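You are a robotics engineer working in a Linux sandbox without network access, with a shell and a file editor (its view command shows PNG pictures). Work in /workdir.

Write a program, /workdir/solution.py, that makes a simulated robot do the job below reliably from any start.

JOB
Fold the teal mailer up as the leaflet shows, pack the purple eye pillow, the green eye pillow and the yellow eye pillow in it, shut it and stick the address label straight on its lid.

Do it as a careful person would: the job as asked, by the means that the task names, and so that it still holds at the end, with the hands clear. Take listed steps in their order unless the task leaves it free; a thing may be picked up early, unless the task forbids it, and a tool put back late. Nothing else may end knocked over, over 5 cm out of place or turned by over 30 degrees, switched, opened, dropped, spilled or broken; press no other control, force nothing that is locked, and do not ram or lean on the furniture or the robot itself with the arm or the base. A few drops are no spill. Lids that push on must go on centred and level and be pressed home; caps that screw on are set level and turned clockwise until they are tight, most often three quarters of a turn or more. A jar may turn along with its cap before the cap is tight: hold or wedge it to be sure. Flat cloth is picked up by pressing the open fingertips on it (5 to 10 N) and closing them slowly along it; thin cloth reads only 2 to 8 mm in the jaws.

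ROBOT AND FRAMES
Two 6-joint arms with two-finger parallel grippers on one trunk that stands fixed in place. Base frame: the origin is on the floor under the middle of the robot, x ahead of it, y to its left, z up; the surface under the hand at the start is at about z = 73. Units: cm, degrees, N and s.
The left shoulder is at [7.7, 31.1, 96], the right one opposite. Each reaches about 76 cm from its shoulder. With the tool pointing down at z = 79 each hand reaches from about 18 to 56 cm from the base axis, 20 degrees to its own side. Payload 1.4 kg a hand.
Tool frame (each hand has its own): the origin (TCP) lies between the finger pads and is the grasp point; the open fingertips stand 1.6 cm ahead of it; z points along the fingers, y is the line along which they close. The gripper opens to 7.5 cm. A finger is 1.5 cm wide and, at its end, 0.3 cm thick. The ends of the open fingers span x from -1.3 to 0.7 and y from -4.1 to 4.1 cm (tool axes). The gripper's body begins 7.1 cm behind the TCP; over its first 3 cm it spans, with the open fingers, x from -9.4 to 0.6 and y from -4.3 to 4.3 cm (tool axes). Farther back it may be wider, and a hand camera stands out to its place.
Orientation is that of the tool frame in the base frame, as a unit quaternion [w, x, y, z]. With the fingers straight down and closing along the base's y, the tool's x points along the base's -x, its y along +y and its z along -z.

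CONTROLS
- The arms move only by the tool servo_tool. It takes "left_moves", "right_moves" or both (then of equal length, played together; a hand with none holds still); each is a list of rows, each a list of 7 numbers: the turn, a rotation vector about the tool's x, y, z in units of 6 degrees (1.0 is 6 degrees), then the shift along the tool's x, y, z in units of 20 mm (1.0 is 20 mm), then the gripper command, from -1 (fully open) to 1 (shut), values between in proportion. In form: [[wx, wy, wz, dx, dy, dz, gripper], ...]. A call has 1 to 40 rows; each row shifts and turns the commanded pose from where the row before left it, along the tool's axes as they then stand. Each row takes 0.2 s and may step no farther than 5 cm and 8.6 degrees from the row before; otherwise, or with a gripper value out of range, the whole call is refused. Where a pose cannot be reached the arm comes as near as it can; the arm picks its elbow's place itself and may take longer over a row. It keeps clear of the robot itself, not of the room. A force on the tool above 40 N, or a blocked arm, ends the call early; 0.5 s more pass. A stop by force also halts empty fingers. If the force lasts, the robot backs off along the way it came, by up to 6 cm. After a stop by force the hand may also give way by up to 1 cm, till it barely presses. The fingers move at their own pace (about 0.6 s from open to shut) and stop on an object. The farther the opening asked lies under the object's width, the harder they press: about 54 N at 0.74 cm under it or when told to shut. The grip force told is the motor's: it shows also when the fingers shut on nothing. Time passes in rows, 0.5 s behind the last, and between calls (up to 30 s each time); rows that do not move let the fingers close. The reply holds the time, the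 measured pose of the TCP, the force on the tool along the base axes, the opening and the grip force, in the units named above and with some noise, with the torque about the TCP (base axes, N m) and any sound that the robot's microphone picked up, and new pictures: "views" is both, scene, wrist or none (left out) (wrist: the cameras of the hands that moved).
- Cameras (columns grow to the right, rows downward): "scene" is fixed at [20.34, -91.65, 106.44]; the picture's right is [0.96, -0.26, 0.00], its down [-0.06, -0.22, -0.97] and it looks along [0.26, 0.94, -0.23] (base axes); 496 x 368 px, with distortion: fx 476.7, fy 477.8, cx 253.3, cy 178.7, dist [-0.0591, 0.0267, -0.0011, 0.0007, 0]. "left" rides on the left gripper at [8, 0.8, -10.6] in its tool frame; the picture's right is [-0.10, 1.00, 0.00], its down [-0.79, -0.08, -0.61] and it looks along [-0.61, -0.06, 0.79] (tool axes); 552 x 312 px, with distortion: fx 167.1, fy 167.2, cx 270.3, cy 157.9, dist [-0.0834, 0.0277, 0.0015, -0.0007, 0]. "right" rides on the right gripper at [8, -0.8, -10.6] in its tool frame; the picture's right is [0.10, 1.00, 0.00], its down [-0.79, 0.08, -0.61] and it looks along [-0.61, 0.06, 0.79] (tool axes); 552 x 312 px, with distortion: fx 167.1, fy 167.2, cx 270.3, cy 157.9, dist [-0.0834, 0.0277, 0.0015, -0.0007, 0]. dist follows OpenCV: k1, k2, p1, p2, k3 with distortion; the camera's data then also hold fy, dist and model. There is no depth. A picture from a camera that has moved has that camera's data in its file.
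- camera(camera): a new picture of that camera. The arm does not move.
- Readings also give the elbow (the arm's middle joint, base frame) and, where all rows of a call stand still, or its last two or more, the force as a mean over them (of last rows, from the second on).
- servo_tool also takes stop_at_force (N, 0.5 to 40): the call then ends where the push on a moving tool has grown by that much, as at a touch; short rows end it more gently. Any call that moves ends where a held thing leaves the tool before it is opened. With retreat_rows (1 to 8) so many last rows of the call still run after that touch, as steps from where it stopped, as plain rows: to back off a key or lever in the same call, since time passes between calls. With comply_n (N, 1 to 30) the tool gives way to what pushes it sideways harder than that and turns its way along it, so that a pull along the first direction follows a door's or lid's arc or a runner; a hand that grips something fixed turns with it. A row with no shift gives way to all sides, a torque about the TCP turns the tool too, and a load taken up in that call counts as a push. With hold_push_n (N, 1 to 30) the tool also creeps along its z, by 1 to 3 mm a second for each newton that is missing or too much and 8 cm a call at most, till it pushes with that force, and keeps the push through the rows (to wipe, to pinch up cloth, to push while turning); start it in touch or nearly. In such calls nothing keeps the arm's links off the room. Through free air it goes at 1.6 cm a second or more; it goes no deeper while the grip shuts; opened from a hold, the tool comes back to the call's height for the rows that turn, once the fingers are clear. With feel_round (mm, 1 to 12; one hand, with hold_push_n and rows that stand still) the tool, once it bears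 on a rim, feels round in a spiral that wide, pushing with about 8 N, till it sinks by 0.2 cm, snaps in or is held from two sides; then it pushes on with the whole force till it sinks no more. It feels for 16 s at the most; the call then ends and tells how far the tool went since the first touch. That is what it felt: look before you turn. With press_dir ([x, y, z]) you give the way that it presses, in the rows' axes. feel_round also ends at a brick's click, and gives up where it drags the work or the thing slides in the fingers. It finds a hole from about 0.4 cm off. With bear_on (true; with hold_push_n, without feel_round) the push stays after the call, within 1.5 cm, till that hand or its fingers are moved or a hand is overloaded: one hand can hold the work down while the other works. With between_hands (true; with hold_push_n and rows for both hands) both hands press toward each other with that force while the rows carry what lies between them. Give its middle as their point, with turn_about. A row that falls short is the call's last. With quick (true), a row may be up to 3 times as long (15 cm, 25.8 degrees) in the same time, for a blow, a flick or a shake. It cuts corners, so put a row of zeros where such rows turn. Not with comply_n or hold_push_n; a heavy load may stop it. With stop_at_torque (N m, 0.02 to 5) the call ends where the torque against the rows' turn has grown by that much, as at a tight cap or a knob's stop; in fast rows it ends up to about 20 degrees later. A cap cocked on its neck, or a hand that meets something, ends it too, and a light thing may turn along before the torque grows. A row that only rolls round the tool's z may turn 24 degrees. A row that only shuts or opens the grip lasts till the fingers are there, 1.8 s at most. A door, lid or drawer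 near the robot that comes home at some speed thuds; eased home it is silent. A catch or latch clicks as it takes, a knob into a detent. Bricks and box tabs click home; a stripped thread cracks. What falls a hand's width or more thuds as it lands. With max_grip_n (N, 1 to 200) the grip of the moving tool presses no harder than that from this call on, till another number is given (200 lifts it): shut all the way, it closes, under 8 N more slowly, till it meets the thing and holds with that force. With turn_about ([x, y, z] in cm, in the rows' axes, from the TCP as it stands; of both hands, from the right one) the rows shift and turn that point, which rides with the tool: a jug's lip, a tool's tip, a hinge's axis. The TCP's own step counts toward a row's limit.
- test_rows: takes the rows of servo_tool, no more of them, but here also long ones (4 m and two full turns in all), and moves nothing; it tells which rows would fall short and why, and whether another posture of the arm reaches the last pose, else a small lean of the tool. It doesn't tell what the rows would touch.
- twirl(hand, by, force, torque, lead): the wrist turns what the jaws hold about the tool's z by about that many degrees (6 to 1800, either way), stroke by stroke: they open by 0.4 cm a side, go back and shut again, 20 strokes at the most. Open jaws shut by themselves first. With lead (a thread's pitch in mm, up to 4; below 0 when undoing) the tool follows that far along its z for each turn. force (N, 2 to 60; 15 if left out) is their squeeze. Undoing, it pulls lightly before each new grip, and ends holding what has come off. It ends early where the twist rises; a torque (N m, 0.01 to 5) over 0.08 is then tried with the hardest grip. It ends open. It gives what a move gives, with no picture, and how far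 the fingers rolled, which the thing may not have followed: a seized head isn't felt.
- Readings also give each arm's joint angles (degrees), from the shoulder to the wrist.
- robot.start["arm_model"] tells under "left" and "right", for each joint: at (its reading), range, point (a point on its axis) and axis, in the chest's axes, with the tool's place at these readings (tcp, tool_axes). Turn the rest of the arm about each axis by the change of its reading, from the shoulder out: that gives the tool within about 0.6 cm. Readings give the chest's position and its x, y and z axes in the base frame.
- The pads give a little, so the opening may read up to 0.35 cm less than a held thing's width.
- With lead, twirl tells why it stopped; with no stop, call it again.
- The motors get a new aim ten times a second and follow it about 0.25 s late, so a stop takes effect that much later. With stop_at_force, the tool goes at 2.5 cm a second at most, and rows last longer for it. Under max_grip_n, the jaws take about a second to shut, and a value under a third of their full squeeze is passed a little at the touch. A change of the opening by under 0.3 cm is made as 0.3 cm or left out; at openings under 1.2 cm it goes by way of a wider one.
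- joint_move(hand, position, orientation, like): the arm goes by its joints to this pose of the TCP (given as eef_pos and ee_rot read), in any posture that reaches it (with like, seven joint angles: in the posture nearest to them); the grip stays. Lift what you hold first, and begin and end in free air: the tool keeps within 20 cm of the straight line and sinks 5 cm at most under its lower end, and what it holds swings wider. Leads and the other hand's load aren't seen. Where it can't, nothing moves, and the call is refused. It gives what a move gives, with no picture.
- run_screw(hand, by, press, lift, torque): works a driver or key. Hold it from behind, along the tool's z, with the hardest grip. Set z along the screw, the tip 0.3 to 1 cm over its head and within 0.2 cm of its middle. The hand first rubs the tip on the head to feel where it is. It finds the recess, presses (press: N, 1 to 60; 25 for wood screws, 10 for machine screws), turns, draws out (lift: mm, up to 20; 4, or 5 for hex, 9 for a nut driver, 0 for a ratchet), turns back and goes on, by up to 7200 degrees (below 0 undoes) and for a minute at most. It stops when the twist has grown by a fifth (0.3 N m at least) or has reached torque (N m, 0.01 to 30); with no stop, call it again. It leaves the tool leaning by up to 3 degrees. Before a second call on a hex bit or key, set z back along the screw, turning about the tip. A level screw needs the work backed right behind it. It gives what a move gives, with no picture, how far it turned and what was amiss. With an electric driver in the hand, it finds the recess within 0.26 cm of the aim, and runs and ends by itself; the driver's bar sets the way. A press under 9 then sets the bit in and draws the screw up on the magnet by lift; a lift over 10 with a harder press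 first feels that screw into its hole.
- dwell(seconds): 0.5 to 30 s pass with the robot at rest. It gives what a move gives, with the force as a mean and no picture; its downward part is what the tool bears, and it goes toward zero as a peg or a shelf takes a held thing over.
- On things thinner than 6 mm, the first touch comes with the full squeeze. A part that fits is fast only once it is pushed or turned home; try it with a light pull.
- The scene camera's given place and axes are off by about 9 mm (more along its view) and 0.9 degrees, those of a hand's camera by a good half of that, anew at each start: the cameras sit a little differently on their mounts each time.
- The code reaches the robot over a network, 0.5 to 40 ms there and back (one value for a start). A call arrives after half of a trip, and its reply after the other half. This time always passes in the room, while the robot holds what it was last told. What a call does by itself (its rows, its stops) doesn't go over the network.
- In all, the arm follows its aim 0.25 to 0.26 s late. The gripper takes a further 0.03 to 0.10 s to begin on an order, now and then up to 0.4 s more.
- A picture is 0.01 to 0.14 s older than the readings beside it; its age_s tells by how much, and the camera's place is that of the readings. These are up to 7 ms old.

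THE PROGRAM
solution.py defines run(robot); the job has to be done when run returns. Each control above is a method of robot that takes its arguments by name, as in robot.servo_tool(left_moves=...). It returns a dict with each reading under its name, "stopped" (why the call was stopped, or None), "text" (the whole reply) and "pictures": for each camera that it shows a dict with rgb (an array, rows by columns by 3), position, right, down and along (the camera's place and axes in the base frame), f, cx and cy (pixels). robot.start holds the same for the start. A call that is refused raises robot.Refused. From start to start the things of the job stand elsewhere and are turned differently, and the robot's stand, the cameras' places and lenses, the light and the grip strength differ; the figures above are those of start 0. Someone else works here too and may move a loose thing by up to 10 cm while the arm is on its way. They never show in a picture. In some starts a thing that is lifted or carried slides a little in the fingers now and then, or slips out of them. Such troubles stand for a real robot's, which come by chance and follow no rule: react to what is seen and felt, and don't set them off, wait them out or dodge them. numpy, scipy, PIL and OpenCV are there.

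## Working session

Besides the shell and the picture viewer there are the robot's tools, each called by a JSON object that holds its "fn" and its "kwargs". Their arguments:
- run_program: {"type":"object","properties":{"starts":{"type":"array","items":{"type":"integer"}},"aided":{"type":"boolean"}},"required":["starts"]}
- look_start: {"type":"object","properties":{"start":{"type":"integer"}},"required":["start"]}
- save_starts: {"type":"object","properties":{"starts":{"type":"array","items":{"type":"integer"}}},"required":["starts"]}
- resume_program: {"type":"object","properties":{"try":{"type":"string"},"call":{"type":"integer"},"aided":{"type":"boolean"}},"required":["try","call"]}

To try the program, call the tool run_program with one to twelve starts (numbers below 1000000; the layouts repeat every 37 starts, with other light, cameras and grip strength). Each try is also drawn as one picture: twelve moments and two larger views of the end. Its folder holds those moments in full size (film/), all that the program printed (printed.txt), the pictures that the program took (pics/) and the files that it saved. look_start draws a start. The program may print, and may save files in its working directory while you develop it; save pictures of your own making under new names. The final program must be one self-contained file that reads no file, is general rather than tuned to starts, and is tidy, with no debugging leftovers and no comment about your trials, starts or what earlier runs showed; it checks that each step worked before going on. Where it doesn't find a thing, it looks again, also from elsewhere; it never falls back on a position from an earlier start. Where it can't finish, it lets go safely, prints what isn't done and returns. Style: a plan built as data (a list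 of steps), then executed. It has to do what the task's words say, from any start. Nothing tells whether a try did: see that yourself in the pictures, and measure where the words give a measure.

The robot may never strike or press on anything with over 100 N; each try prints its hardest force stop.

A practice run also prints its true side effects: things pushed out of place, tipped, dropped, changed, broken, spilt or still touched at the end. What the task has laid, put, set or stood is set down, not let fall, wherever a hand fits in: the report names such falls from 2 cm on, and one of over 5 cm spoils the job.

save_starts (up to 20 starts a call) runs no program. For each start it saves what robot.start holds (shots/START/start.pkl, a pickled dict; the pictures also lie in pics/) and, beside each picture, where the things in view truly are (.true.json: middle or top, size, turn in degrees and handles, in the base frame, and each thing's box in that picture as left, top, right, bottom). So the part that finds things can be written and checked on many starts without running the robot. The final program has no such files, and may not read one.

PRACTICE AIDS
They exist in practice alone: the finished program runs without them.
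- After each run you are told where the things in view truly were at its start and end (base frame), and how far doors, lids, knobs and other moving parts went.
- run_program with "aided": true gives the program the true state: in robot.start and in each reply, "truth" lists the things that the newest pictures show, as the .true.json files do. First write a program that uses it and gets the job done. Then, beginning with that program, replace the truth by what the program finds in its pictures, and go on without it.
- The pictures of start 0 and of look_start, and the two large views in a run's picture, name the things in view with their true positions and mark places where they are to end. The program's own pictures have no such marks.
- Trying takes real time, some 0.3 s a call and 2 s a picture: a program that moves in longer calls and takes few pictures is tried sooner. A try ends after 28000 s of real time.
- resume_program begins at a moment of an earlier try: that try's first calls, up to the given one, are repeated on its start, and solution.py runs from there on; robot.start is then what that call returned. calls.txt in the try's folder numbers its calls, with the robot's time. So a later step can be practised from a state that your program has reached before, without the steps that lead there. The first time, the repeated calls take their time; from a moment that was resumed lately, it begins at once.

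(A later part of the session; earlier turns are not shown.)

```bash
cd /workdir; ls; wc -l *.py; cat core.py
```

```text
__pycache__
ba.py
box.py
cal.py
cal2.py
cam.py
colfit.py
core.py
ex.py
fit.py
fitk.py
flat.py
kin.py
last.sh
lay.py
lib.py
mock.py
mont.py
old
ops.py
pics
poses.pkl
runs
shots
solution.py
start0
tab.py
tab2.py
tips.py
v
   24 ba.py
   45 box.py
   43 cal.py
   48 cal2.py
   20 cam.py
   23 colfit.py
  200 core.py
   15 ex.py
   66 fit.py
   18 fitk.py
   19 flat.py
   41 kin.py
   28 lay.py
  104 lib.py
   34 mock.py
   12 mont.py
   75 ops.py
   10 solution.py
   18 tab.py
   24 tab2.py
   39 tips.py
  906 total
import numpy as np, cv2, pickle, time, glob, copy
from scipy.spatial.transform import Rotation as Rot
from scipy.spatial import cKDTree
LOG=None
def log(*a):
    global LOG
    if LOG is None: LOG=open('log.txt','w')
    np.set_printoptions(precision=2,suppress=True,linewidth=220)
    print(*[round(float(x),2) if isinstance(x,float) else x for x in a],file=LOG,flush=True)
EX,EY,EZ=np.eye(3); O3=np.zeros(3)
HANDS=('left','right'); SIDE={'left':1,'right':-1}; OTHER={'left':'right','right':'left'}
def A(*v): return np.array(v,float)
def sind(a): return np.sin(np.radians(a))
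def cosd(a): return np.cos(np.radians(a))
def rv(v): return Rot.from_rotvec(np.asarray(v,float)).as_matrix()
def logR(R): return Rot.from_matrix(R).as_rotvec()
def unit(v): v=np.asarray(v,float); return v/np.linalg.norm(v,axis=-1,keepdims=True)
def rot(axis,deg): return rv(np.multiply.outer(np.radians(deg),unit(axis)))
def quat(q): return Rot.from_quat([q[1],q[2],q[3],q[0]]).as_matrix()
def cross(a,b): return np.cross(a,b)
def tr(R): return np.swapaxes(R,-1,-2)
def mv(R,v): return (R@np.asarray(v,float)[...,None])[...,0]
def frame(z,x=None,y=None):
    z=unit(z)
    if x is not None: x=np.asarray(x,float); x=unit(x-z*(x@z)); y=cross(z,x)
    else: y=np.asarray(y,float); y=unit(y-z*(y@z)); x=cross(y,z)
    return np.column_stack([x,y,z])
KP=A(80,80,80,10,10,10)
RANGE=A((-148,173),(-88,118),(2,175),(-88,88),(2,178),(-118,118))
PLAY=A(.22,.32,.3,.28,.3,.25)
WRIST=A(4.4,0,16.63); FORE=A(-6,0,24.5)
def hand_balls(o,k):
    S=[]
    for s in(-1,1):
        for z,xm,th in((1.3,-.9,.35),(0,-1.6,.6),(-1.5,-2.6,1.0),(-3,-4,1.4),(-4.5,-5.6,1.9),(-6,-7.6,2.4)):
            r=max(th/2,.3); S+=[(x,s*(o/2+th/2),z,r,0) for x in np.linspace(xm+r,.6-r,max(2,int((.6-xm)/1.2)))]
    S+=[(x,y,-8.6,1.6,1) for x in(-7.9,-5.5,-3.3,-.9) for y in(-3.3,-1.1,1.1,3.3)]
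    S+=[(-4.4,0,z,3,2) for z in(-12,-14.5,-17,-19)]+[(x,0,-11,1,3) for x in(0,2,4,6)]+[(8.5,.8*k,-11.2,1.8,3)]
    return np.array(S)
NAMES=['finger','plate','motor','camera','wrist','forearm','upper']
class Arm:
    def __init__(s,start,h):
        s.k=SIDE[h]; s.base=A(*start['chest position'])+A(6,30*s.k,0); s.x=np.zeros(24); s.dp=O3; s.dR=np.eye(3)
    def chain(s,q):
        q=np.moveaxis(q,-1,0); R1=rot(EZ,-s.k*q[0]); R2,R3,R4=(R1@rot(EY,a) for a in np.cumsum(q[1:4],0)); R5=R4@rot(EX,s.k*(90-q[4])); R=R5@rot(EZ,-s.k*q[5])
        P2=s.base+2*R1[...,0]; P3=P2+26.4*R2[...,2]; P4=P3+R3@FORE; P5=P4+7.39*R4[...,2]
        return P5+R@WRIST,R,np.stack([P2*0+s.base,P2,P3,P4,P5,P5],-2),np.stack([-s.k*R1[...,2],R1[...,1],R1[...,1],R1[...,1],-s.k*R4[...,0],-s.k*R[...,2]],-2)
    def inverse(s,p,R):
        C=p-R@WRIST-s.base; yaw=np.degrees(np.arctan2(C[...,1],C[...,0])); M=rot(EZ,-yaw)@R
        pitch=np.degrees(np.arctan2(M[...,0,2],M[...,2,2])+np.pi/4)%360-45
        r=np.hypot(C[...,0],C[...,1])-2-7.39*sind(pitch); z=C[...,2]-7.39*cosd(pitch); L=np.linalg.norm(FORE)
        bend=np.arccos(np.clip((r*r+z*z-26.4**2-L*L)/(2*26.4*L),-1,1))
        q2=np.degrees(np.arctan2(r,z)-np.arctan2(L*np.sin(bend),26.4+L*np.cos(bend))); q3=np.degrees(bend-np.arctan2(FORE[0],FORE[2]))
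        return np.stack([-s.k*yaw,q2,q3,pitch-q2-q3,90+s.k*np.degrees(np.arcsin(np.clip(M[...,1,2],-1,1))),-s.k*np.degrees(np.arctan2(M[...,1,0],M[...,1,1]))],-1)
    def model(s,q,x):
        p,R,P,Ax=s.chain(q+x[:6]+x[18:24]*(q-A(30,40,95,40,90,0))/57); B=rv(np.radians(x[15:18])); R=B@R; o=s.base-4.1*EZ
        return o+x[12:15]+(p-o)@B.T+R@x[6:9],R@rv(np.radians(x[9:12]))
    def true(s,q): p,R=s.model(q,s.x); return p+s.dp,s.dR@R
    def solve(s,p,R):
        pn,Rn=p,R
        for _ in range(6):
            q=s.inverse(pn,Rn); pt,Rt=s.true(q); pn=pn+p-pt; Rn=R@tr(Rt)@Rn
        return q
    def margin(s,q):
        m=np.minimum(q-RANGE[:,0],RANGE[:,1]-q); m[...,2]=np.minimum(m[...,2],q[...,2]-25); return m
    def sag(s,q,F,at,T=O3):
        p,R,P,Ax=s.chain(q); return np.degrees((mv(cross(Ax,(p+mv(R,at))[...,None,:]-P),F)/100+mv(Ax,T))/KP)
    def balls(s,q,o):
        p,R=s.true(q); _,_,P,Ax=s.chain(q); H=hand_balls(o,s.k); t=np.linspace(0,1,8)[:,None]; P=P[...,None,:]; Ax=Ax[...,None,:]
        d=unit(P[...,3,:,:]-P[...,2,:,:]); k=P[...,2,:,:]+d*1.4+cross(d,Ax[...,2,:,:])*5.8
        C=np.concatenate([p[...,None,:]+H[:,:3]@tr(R),P[...,4,:,:]+s.k*5.45*Ax[...,4,:,:],P[...,3,:,:],k+(P[...,3,:,:]-k)*t,P[...,1,:,:]+(P[...,2,:,:]-P[...,1,:,:])*t],-2)
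        return C,np.r_[H[:,3],3.4,4,[3.3]*8,[3.8]*8],np.r_[H[:,4],4,4,[5]*8,[6]*8].astype(int)
class W:
    """waypoint: tool point `at` at p, orientation R, opening o, pushing with F"""
    def __init__(s,p,R,o=None,at=O3,F=O3,T=O3,joint=False,card=None): s.card=card;s.joint=joint;s.p=np.array(p,float);s.R=R;s.o=o;s.at=np.array(at,float);s.F=np.array(F,float);s.T=np.array(T,float)
    def point(s,at=O3): return s.p+s.R@(np.asarray(at,float)-s.at)
    def but(s,d=O3,**k):
        w=copy.copy(s); w.p=w.p+d; w.joint=False
        for a,v in k.items(): setattr(w,a,np.array(v,float) if a in('F','T','p') else v)
        return w
def tip(y=0.,x=-.2): return A(x,y,1.6)
def gaps(arm,q,o,other=None,cloud=None,fingers=False):
    """room to spare, by kind: all above 0 is good"""
    q=np.atleast_2d(q); C,r,n=arm.balls(q,o); m=arm.margin(q).min(0); out={'q%d'%(m.argmin()+1):(m.min()-4)/3}
    def put(name,D,sel): D=np.where(sel,D,99).min(0); out[name+':'+NAMES[n[D.argmin()]]]=D.min()
    put('table',C[...,2]-r-74.2,n>0)
    put('shelf',np.hypot(np.maximum(C[...,0]-16.5,0),np.maximum(C[...,2]-83.4,0))-r-2,n<5)
    put('shoulder',np.linalg.norm(np.maximum(np.abs(np.abs(C)-A(8,30,90))-A(7,5,9),0),axis=-1)-r-2,n<4)
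    if other is not None: put('arm',(np.linalg.norm(C[:,:,None]-other[0],axis=-1)-other[1]).min(-1)-r-2.2,n>=0)
    for k,c in (cloud or {}).items(): put(k,cKDTree(c).query(C)[0]-r-.5,n>=(0 if fingers else 1))
    return out
def worst(g,lim=0): return ' '.join(f'{k}={v:.1f}' for k,v in sorted(g.items(),key=lambda e:e[1]) if v<lim)
SKIP=('pictures','text','truth','arm_model')
class Bot:
    def __init__(s,robot):
        s.r=robot; s.last=robot.start; s.mock=type(robot).__name__=='Mock'
        if s.mock: KP[:]=1e5; PLAY[:]=0
        s.arm={h:Arm(robot.start,h) for h in HANDS}
        s.cmd={}; s.way={}; s.qw={}; s.truth={}; s.t0=time.time(); s.rec=[]; s.mem={}; s.hist=[]; s.mount={}; s.watch=None; s.lead={}; s.trim={}
        for h in HANDS: s.sync(h); s.way[h].o=7.5
        s.note(robot.start)
        if s.last['clock']>0:
            best=None
            for f in sorted(glob.glob('/workdir/runs/*/state2.pkl'))[::-1]:
                for e in pickle.load(open(f,'rb')):
                    if abs(e['last']['clock']-s.last['clock'])<.35 and all(np.abs(np.array(e['last'][h+'_eef_pos'])-s.last[h+'_eef_pos']).max()<.25 for h in HANDS): best=e
                if best: break
            if best: s.__dict__.update({k:v for k,v in best.items() if k!='last'})
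            log('resumed',best is not None)
    def save(s):
        if s.mock: return
        s.hist.append(copy.deepcopy(dict(last={k:v for k,v in s.last.items() if k not in SKIP},**{k:getattr(s,k) for k in('cmd','way','qw','mem','arm','mount','lead','trim')})))
        pickle.dump(s.hist,open('state2.pkl','wb'))
    def note(s,r):
        for t in r.get('truth') or []: s.truth[t['name'].replace('teal mailer ','')]=t
    def read(s,h): return np.array(s.last[h+'_eef_pos']),quat(s.last[h+'_ee_rot'])
    def q(s,h): return s.arm[h].inverse(*s.read(h))
    def pose(s,h): return s.arm[h].true(s.q(h))
    def point(s,h,at): p,R=s.pose(h); return p+R@at
    def force(s,h): return np.array(s.last[h+'_ft_force'])
    def push(s,h,at=None):
        """force at the tool point from the joints' lag"""
        a=s.arm[h]; q=s.q(h); qc=a.inverse(*s.cmd[h]); p,R,P,Ax=a.chain(q)
        J=cross(Ax,p+R@(s.way[h].at if at is None else at)-P)/100; w=A(1,1,1,3,3,3)
        return np.linalg.lstsq(J*w[:,None],np.radians(qc-q)*KP*w,rcond=None)[0]
    def sync(s,h):
        o=s.way[h].o if h in s.way else None
        s.cmd[h]=s.read(h); s.qw[h]=s.q(h); s.way[h]=W(*s.pose(h),o); s.lead[h]=np.zeros(6); s.trim[h]=np.zeros(6)
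    def rebase(s,h):
        """after the arm's model changed"""
        w=s.way[h]; p,R=s.arm[h].true(s.qw[h]); s.way[h]=w.but(p=p+R@w.at,R=R)
    def took(s,r):
        s.last=r; s.note(r)
        extra=[l for l in r['text'].split('\n') if l and not l.startswith(('left_','right_','clock','chest','left joints','right joints','stops so far'))]
        if extra or r['stopped']: log('   !!',r['stopped'] or extra)
        return r
    def path(s,way,speed,turn):
        """joint angles, loaded joint angles and opening, row by row"""
        n=len(next(iter(way.values()))); cur={h:s.way[h] for h in way}; q={h:s.qw[h] for h in way}; out={h:([],[],[]) for h in way}
        for i in range(n):
            k=1; end={}
            for h in way:
                a,b=cur[h],way[h][i]; end[h]=s.arm[h].solve(b.point(),b.R)
                if b.o is None: b=way[h][i]=b.but(o=a.o)
                k=max(k,np.abs(end[h]-q[h]).max()/max(turn,40)*5,np.linalg.norm(b.p-a.point(b.at))/speed*5,np.degrees(np.linalg.norm(logR(a.R.T@b.R)))/turn*5,np.linalg.norm(b.F-a.F)/4)
            k=int(np.ceil(k-1e-3)); t=np.arange(1,k+1)[:,None]/k
            for h in way:
                a,b=cur[h],way[h][i]; arm=s.arm[h]; R=a.R@rv(logR(a.R.T@b.R)*t)
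                Q=q[h]+(end[h]-q[h])*t if b.joint else arm.solve(a.point(b.at)*(1-t)+b.p*t-R@b.at,R)
                if s.watch: s.watch(h,Q,b)
                if not s.mock and arm.margin(Q).min()<0: log('   UNREACHABLE',h,i,b.p,Q[arm.margin(Q).min(1).argmin()]); raise RuntimeError('unreachable')
                if b.joint: s.trim[h]=np.zeros(6)
                lead=[]
                for d in np.diff(Q,axis=0,prepend=[q[h]]): s.lead[h]=np.clip(s.lead[h]+1.5*d,-PLAY,PLAY); lead.append(s.lead[h])
                out[h][0].extend(Q); out[h][1].extend(Q+lead+s.trim[h]+arm.sag(Q,a.F*(1-t),a.at,a.T*(1-t))+arm.sag(Q,b.F*t,b.at,b.T*t)); out[h][2].extend([b.o]*k)
                cur[h]=b; q[h]=end[h]
        return out,cur,q
    def rows(s,way,speed,turn,hold):
        path,cur,q=s.path(way,speed,turn); out={h:[] for h in way}; cmd={h:s.cmd[h] for h in way}; pose={h:s.arm[h].chain(np.array(path[h][1]))[:2] for h in way}
        for i in range(len(next(iter(path.values()))[0])):
            step={h:(pose[h][0][i]-cmd[h][0],logR(cmd[h][1].T@pose[h][1][i])) for h in way}
            m=int(max(max(np.linalg.norm(d)/4.8,np.degrees(np.linalg.norm(w))/8.4) for d,w in step.values()))+1
            for h,(d,w) in step.items():
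                out[h]+=[[*(np.degrees(w)/6/m),*((cmd[h][1]@rv(w*l/m)).T@d/m/2),float(np.clip(1-path[h][2][i]/3.75,-1,1))] for l in range(m)]
                cmd[h]=pose[h][0][i],pose[h][1][i]
        for h in way: out[h]+=[[0]*6+out[h][-1][6:]]*hold
        return out,cur,q,cmd
    def move(s,speed=10,turn=35,hold=0,**kw):
        way={h:kw.pop(h) for h in HANDS if h in kw}; way={h:list(w) if isinstance(w,(list,tuple)) else [w] for h,w in way.items()}
        rows,cur,q,cmd=s.rows(way,speed,turn,hold)
        for a in range(0,len(next(iter(rows.values()))),40):
            r=s.took(s.r.servo_tool(**{h+'_moves':[[float(x) for x in w] for w in rows[h][a:a+40]] for h in way},**kw))
            bad=r['stopped'] or 'out of reach' in r['text']
            if bad: break
        s.way.update(cur); s.qw.update(q); s.cmd.update(cmd)
        if bad:
            for h in (HANDS if r['stopped'] else way): s.sync(h)
        s.save()
        if 'out of reach' in r['text']: raise RuntimeError('fell short')
        return not bad
    def settle(s,h,tol=.12):
        w=s.way[h]
        for i in range(3):
            p,R=s.pose(h); miss=max(np.linalg.norm(p+R@w.at-w.p),np.linalg.norm(logR(R@w.R.T))*10); log('    settle',h,p+R@w.at-w.p,np.degrees(logR(R@w.R.T)))
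            if miss<tol: break
            s.trim[h]=s.trim[h]+s.qw[h]-s.q(h); s.move(**{h:w.but()})
    def wait(s,t): s.took(s.r.dwell(seconds=t)); s.save()
    def look(s,cam):
        r=s.r.camera(camera=cam); s.note(r)
        s.rec.append(dict(cam=cam,pic=r['pictures'][cam],read={k:v for k,v in s.last.items() if k not in SKIP},truth=r.get('truth')))
        pickle.dump(s.rec,open('rec.pkl','wb'))
        return r['pictures'][cam]
    def state(s,tag='',cams=('scene',),hands=HANDS):
        s.truth={}
        for c in cams: s.look(c)
        m=s.truth.get('teal mailer',{})
        log(f'[{tag}] t={s.last["clock"]} n={len(s.rec)}',m.get('centre'),m.get('yaw'),m.get('tilt'),' '.join(''.join(w[0] for w in k.split())+('' if 'wing' not in k else 'g')+'=%d'%round(v['now']) for k,v in sorted(s.truth.items()) if 'now' in v and abs(v['now'])>1))
        for h in hands:
            w=s.way[h]; p,R=s.pose(h)
            log('    ',h,'err',p+R@w.at-w.p,np.degrees(logR(R@w.R.T)).round(1),'push',s.push(h).round(1),'o',s.last[h+'_opening'],s.last[h+'_grip_force'],'q',s.q(h).round())
```

```bash
cd /workdir; cat ops.py; cat solution.py; cat box.py; cat mock.py; cat last.sh
```

```text
import builtins
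from flat import *
from box import *
N={'left':'L','right':'R'}
DOWN=np.diag([-1.,1,-1])
class Job:
    def __init__(s,robot):
        s.b=b=Bot(robot); s.mock=b.mock; s.tag=''; s.seen=''
        if s.mock: b.watch=s.watch
        if 'box' not in b.mem:
            cal30(b); m=b.truth['teal mailer']; b.mem['box']=Box(m['centre'],m['yaw']+90)
        s.box=b.mem['box']
    def watch(s,h,Q,w):
        b=s.b; o=OTHER[h]
        if w.card: s.box.a.update(w.card); Q=Q[-1:]
        t=worst(gaps(b.arm[h],Q,w.o,b.arm[o].balls(b.qw[o],b.way[o].o),{n:c for n,c in s.box.cloud().items() if c[:,2].max()>74},w.joint))
        if t and t!=s.seen: print(s.tag,h,w.p.round(),w.card or '',t)
        s.seen=t
    def see(s,tag,cams=('scene',),hands=(),**expect):
        s.box.a.update(expect); s.tag=tag
        if s.mock: return
        s.b.state(tag,cams,hands); t=s.b.truth
        if 'teal mailer' in t:
            m=t['teal mailer']; s.box.c[:2]=m['centre'][:2]; s.box.yaw=m['yaw']+90
        for n,k in TRUE.items():
            if k in t: s.box.a[n]=t[k]['now']
        s.b.save()
    def ori(s,fwd=0,left=0,cam=180):
        """fingers down, the wrist leaning by fwd along u and by left along v, the camera toward the bearing cam"""
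        D=s.box.D; a=np.hypot(fwd,left); R=rot(EZ,s.box.yaw+cam-180)@DOWN
        return rot(D(-left,fwd),a)@R if a else R
    def go(s,**k): s.b.move(**{h:[w.but(joint=True) for w in (v if isinstance(v,list) else [v])] for h,v in k.items()},speed=24,turn=45)
    def home(s,*hands): s.go(**{h:W(A(31,SIDE[h]*33,93),DOWN) for h in hands})
    def lift(s,h,d):
        s.b.move(**{h:[s.b.way[h].but(F=O3,T=O3),s.b.way[h].but(d=d,F=O3,T=O3)]},speed=14)
    def pin(s,h,u,v,R,o=0,F=20):
        w=W(s.box.P(u,v,.05),R,o,tip()); s.go(**{h:w.but(d=11*EZ)})
        s.b.move(**{h:[w.but(d=1.2*EZ),w.but(d=.6*EZ),w,w.but(F=-F*EZ)]},speed=15)
    def prise(s,h,Hf,outf,length,R0,turns=(45,),hold=3):
        """raise a flat panel: one finger on the crease, the other on the edge"""
        b=s.b; o=min(7.5,length+1.3); x=-.2+.7*np.clip(-R0[2,0]*8,-1,1); R0=s.box.M.T@R0
        for attempt in range(3):
            H=s.box.P(*Hf); out=s.box.D(*outf); axis=cross(out,EZ); R=rot(axis,-np.degrees(.3/o))@s.box.M@R0; k=np.sign(R[:,1]@out); B=lambda o:tip(-k*(o/2+.15),x)
            w=W(H-out*(o-length-.6+.15)+.1*EZ,R,o,B(o))
            if not attempt: s.go(**{h:w.but(d=12*EZ)})
            b.move(**{h:[w.but(d=2*EZ),w.but(d=1*EZ)]},speed=15); b.settle(h,.2)
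            b.move(**{h:[w,w.but(F=-13*EZ,T=-axis*.3)]},speed=4,hold=1); p=H-out*.15+.1*EZ
            for n,turn in enumerate(turns):
                b.move(**{h:W(p,R,0,B(length-.1),-13*EZ,-axis*.3*(n==0))},hold=8,max_grip_n=8)
                got=length-.2 if s.mock else b.last[h+'_opening']; p=b.point(h,B(got)); log('  pinch',got,length,p-H)
                if got<length-1.5: break
                if s.mock: b.r.o[h]=got
                b.move(**{h:W(p,rot(axis,14)@R,0,B(got),-14*EZ)},turn=20)
                if not s.mock and b.last[h+'_opening']<got-.8: log('  slipped'); break
                b.move(**{h:W(p,rot(axis,turn)@R,0,B(got),-14*EZ)},turn=20); b.wait(hold); s.see('prised',hands=[h])
                if not s.mock and b.last[h+'_opening']<got-1.5: log('  slipped'); break
                p=p-out*.3; b.move(**{h:W(p,b.way[h].R,7.5,B(7.5),-4*EZ)},hold=1,max_grip_n=200)
                b.move(**{h:[W(p,R,7.5,B(7.5),-4*EZ),W(p,R,7.5,B(7.5),-12*EZ)]}); s.see('back',hands=[h])
            else: return b.way[h],B,axis
            b.move(**{h:b.way[h].but(d=2*EZ,F=O3,T=O3)}); b.move(**{h:w.but(d=4*EZ)},max_grip_n=200); s.see('again')
        raise RuntimeError('no prise')
    def take(s,h,Hf,out,length,R):
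        """prise, stand the panel up between the fingers and take it by its faces"""
        b=s.b; w,B,axis=s.prise(h,Hf,out,length,R,(45,45)); H=s.box.P(*Hf)
        b.move(**{h:[w.but(o=o,at=B(o)) for o in np.arange(7,1.4,-.5)]},hold=2,max_grip_n=9); s.see('closed',hands=[h])
        w=W(H+3.3*EZ,R,1.5,tip()); b.move(**{h:[b.way[h].but(F=O3),w]},speed=6); b.move(**{h:w.but(o=0)},hold=3,max_grip_n=40); s.see('grasped',hands=[h])
    def bend(s,h,H,axis,angle,back,hold=5):
        b=s.b; w=b.way[h]; at=lambda a,m=0:W(H+rot(axis,a)@(w.p-H),rot(axis,a)@w.R,0,w.at,-2*EZ*m,axis*.15*m)
        b.move(**{h:[at(angle*t,t) for t in(.33,.67,1)]},turn=30); b.wait(hold); s.see('over',hands=[h])
        b.move(**{h:[at(angle+(back-angle)*t) for t in(.33,.67,1)]}); b.move(**{h:b.way[h].but(o=2.5)},hold=1,max_grip_n=200)
        s.lift(h,7*EZ)
    def inner(s,h,tilt):
        k=SIDE[h]; n=N[h]; s.tag='inner'; out=s.box.D(0,k)
        s.take(h,s.box.P(0,k*17.9),out,6.37,s.ori(-tilt))
        s.bend(h,s.box.P(0,k*17.75,.3),cross(out,EZ),48,-8); s.see('done',**{'top'+n:40,'inner'+n:40})
import sys; sys.path.insert(0,'/workdir')
from ops import *
def run(robot):
    j=Job(robot); j.home('left','right'); b=j.b; D=j.box.D; P=j.box.P
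    j.take('right',(0,-17.9),(0,-1),6.37,j.ori(-15))
    w=b.way['right']; c=j.box.c.copy(); r=rot(EZ,-j.box.yaw); t=A(34,0,73)
    b.move(right=w.but(p=t+r@(w.p-c)+.3*EZ,R=r@w.R),speed=5); j.box.c[:]=t; j.box.yaw=0; j.see('moved',hands=['right'])
    b.move(right=b.way['right'].but(o=4),hold=1,max_grip_n=200); j.lift('right',9*EZ); j.see('free')
    j.prise('right',(-6.65,-6),(-1,0),6.47,j.ori(0,-15,-90)); j.lift('right',10*EZ); j.home('right'); j.see('front')
    j.prise('left',(19.6,9.7),(0,1),5.34,j.ori(-35),(36,)); j.lift('left',8*EZ); j.see('wing')
from core import *
T=.15
def mirror(half): return half+[(u,-v) for u,v in half[::-1]]
def make():
    P={'base':(None,None,None,mirror([(-6.65,10.8),(6.65,10.8)])),
       'front':('base',(-6.65,0),(-1,0),mirror([(-6.65,10.5),(-13.12,10.5)])),
       'back':('base',(6.65,0),(1,0),mirror([(6.65,10.5),(13.16,10.5)])),
       'lid':('back',(13.16,0),(1,0),mirror([(13.16,9.7),(26.1,9.7)])),
       'tuck':('lid',(26.1,0),(1,0),mirror([(26.1,9.3),(30.3,9.1),(31.28,8.67),(31.88,7.6)]))}
    for s,n in((1,'L'),(-1,'R')):
        m=lambda pts,k=1:[(k*u,s*v) for u,v in pts]
        ear=[(6.9,10.5),(6.9,16.1),(7.3,16.52),(11.3,16.52),(12.78,14.1),(12.92,10.5)]
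        P['fear'+n]=('front',(0,s*10.5),(0,s),m(ear,-1)); P['bear'+n]=('back',(0,s*10.5),(0,s),m(ear))
        P['outer'+n]=('base',(0,s*10.8),(0,s),m([(-6.8,10.8),(-6.8,17.33),(6.8,17.33),(6.8,10.8)]))
        P['top'+n]=('outer'+n,(0,s*17.33),(0,s),m([(-6.8,17.33),(-6.8,18.01),(6.8,18.01),(6.8,17.33)]))
        P['inner'+n]=('top'+n,(0,s*18.01),(0,s),m([(-6.43,18.01),(-6.18,24.27),(6.18,24.27),(6.43,18.01)]))
        P['wing'+n]=('lid',(0,s*9.7),(0,s),m([(13.3,9.7),(14.3,11.88),(16.5,13.82),(18.7,15.04),(23.3,15.04),(25.2,9.7)]))
    return P
PANELS=make()
TRUE={'front':'front wall','back':'back wall','lid':'lid','tuck':'tuck flap'}
for n,w in(('L','left'),('R','right')): TRUE.update({'fear'+n:w+' front ear','bear'+n:w+' back ear','outer'+n:w+' outer wall','top'+n:w+' wall top','inner'+n:w+' inner wall','wing'+n:w+' lid wing'})
class Box:
    def __init__(s,c,yaw): s.c=np.array([c[0],c[1],73.]); s.yaw=yaw; s.a={n:0. for n in PANELS}
    @property
    def M(s): return rot(EZ,s.yaw)
    def P(s,u,v,z=0): return s.c+s.M@A(u,v,z)
    def D(s,u,v,z=0): return s.M@A(u,v,z)
    def frames(s,**over):
        """for each panel (R,t): flat (u,v,height over the card's middle) to the base frame"""
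        a={**s.a,**over}; F={}
        for n,(par,H,out,poly) in PANELS.items():
            if par is None: F[n]=(s.M,s.c+T*EZ); continue
            R,t=F[par]; r=rot(A(out[1],-out[0],0),a[n]); H=A(*H,0); F[n]=(R@r,t+R@(H-r@H))
        return F
    def on(s,n,u,v,w=0,**over): R,t=s.frames(**over)[n]; return t+R@A(u,v,w)
    def cloud(s,step=.7):
        out={}
        for n,(R,t) in s.frames().items():
            if n not in GRID:
                p=np.array(PANELS[n][3],np.float32); lo,hi=p.min(0),p.max(0)
                g=[(u,v) for u in np.linspace(lo[0],hi[0],int((hi[0]-lo[0])/step)+2) for v in np.linspace(lo[1],hi[1],int((hi[1]-lo[1])/step)+2) if cv2.pointPolygonTest(p,(float(u),float(v)),True)>-.1]
                GRID[n]=np.c_[np.array(g),np.zeros(len(g))]
            out[n]=t+GRID[n]@R.T
        return out
GRID={}
"""Kinematic dry run of solution.py: reach and clearance only."""
import sys,json,pickle,runpy,os
sys.path.insert(0,'/workdir')
from core import *
class Mock:
    class Refused(Exception): pass
    def __init__(s,n,last=None):
        s.start=pickle.load(open(f'/workdir/shots/{n}/start.pkl','rb')); s.arm={h:Arm(s.start,h) for h in HANDS}
        if last: s.start.update(last)
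        s.start['truth']=sum([json.load(open(f'/workdir/shots/{n}/pics/000_{c}.true.json'))['things'] for c in('scene','left','right')],[])
        s.c={h:(np.array(s.start[h+'_eef_pos']),quat(s.start[h+'_ee_rot'])) for h in HANDS}; s.o={h:s.start[h+'_opening'] for h in HANDS}; s.t=0; s.n=0
    def reply(s):
        r=dict(stopped=None,text='',clock=round(s.t,1),truth=s.start['truth'],pictures=s.start['pictures'])
        for h,(p,R) in s.c.items():
            x=Rot.from_matrix(R).as_quat(); r.update({h+'_eef_pos':list(p),h+'_ee_rot':[x[3],*x[:3]],h+'_ft_force':[0,0,0],h+'_opening':s.o[h],h+'_grip_force':0})
        return r
    def camera(s,camera): return s.reply()
    def dwell(s,seconds): s.t+=seconds; return s.reply()
    def servo_tool(s,left_moves=None,right_moves=None,**k):
        s.n+=1
        for h,m in(('left',left_moves),('right',right_moves)):
            for w in np.array(m or []):
                p,R=s.c[h]; assert np.linalg.norm(w[3:6])*2<=5 and np.linalg.norm(w[:3])*6<=8.6
                s.c[h]=(p+R@w[3:6]*2,R@rv(np.radians(w[:3]*6)));s.o[h]=(1-w[6])*3.75
        s.t+=.5+.2*len(left_moves or right_moves); return s.reply()
if __name__=='__main__':
    os.makedirs('/tmp/mock',exist_ok=True); os.chdir('/tmp/mock'); last=None
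    if len(sys.argv)>2: 
        d=glob.glob('/workdir/runs/'+sys.argv[2]+'*')[0]; t=[float(l.split()[1]) for l in open(d+'/calls.txt') if l.split()[0]==sys.argv[3]][0]
        last=min(pickle.load(open(d+'/state2.pkl','rb')),key=lambda e:abs(e['last']['clock']-t))['last']
    m=Mock(int(sys.argv[1]),last)
    try: runpy.run_path('/workdir/solution.py')['run'](m)
    except RuntimeError as e: print(e); os.system('tail -2 log.txt')
    print('dry run:',m.n,'calls',round(m.t),'s')
#!/bin/bash
# show log of the newest run and make a montage of its last N pictures
d=$(ls -d /workdir/runs/*/ | tail -1); echo $d; tail -${2:-60} $d/log.txt | cut -c1-230; tail -1 $d/calls.txt
python3 /workdir/mont.py /workdir/v/a.png ${3:-3} ${4:-1.1} $(ls $d/pics/*.png | tail -${1:-6})
```

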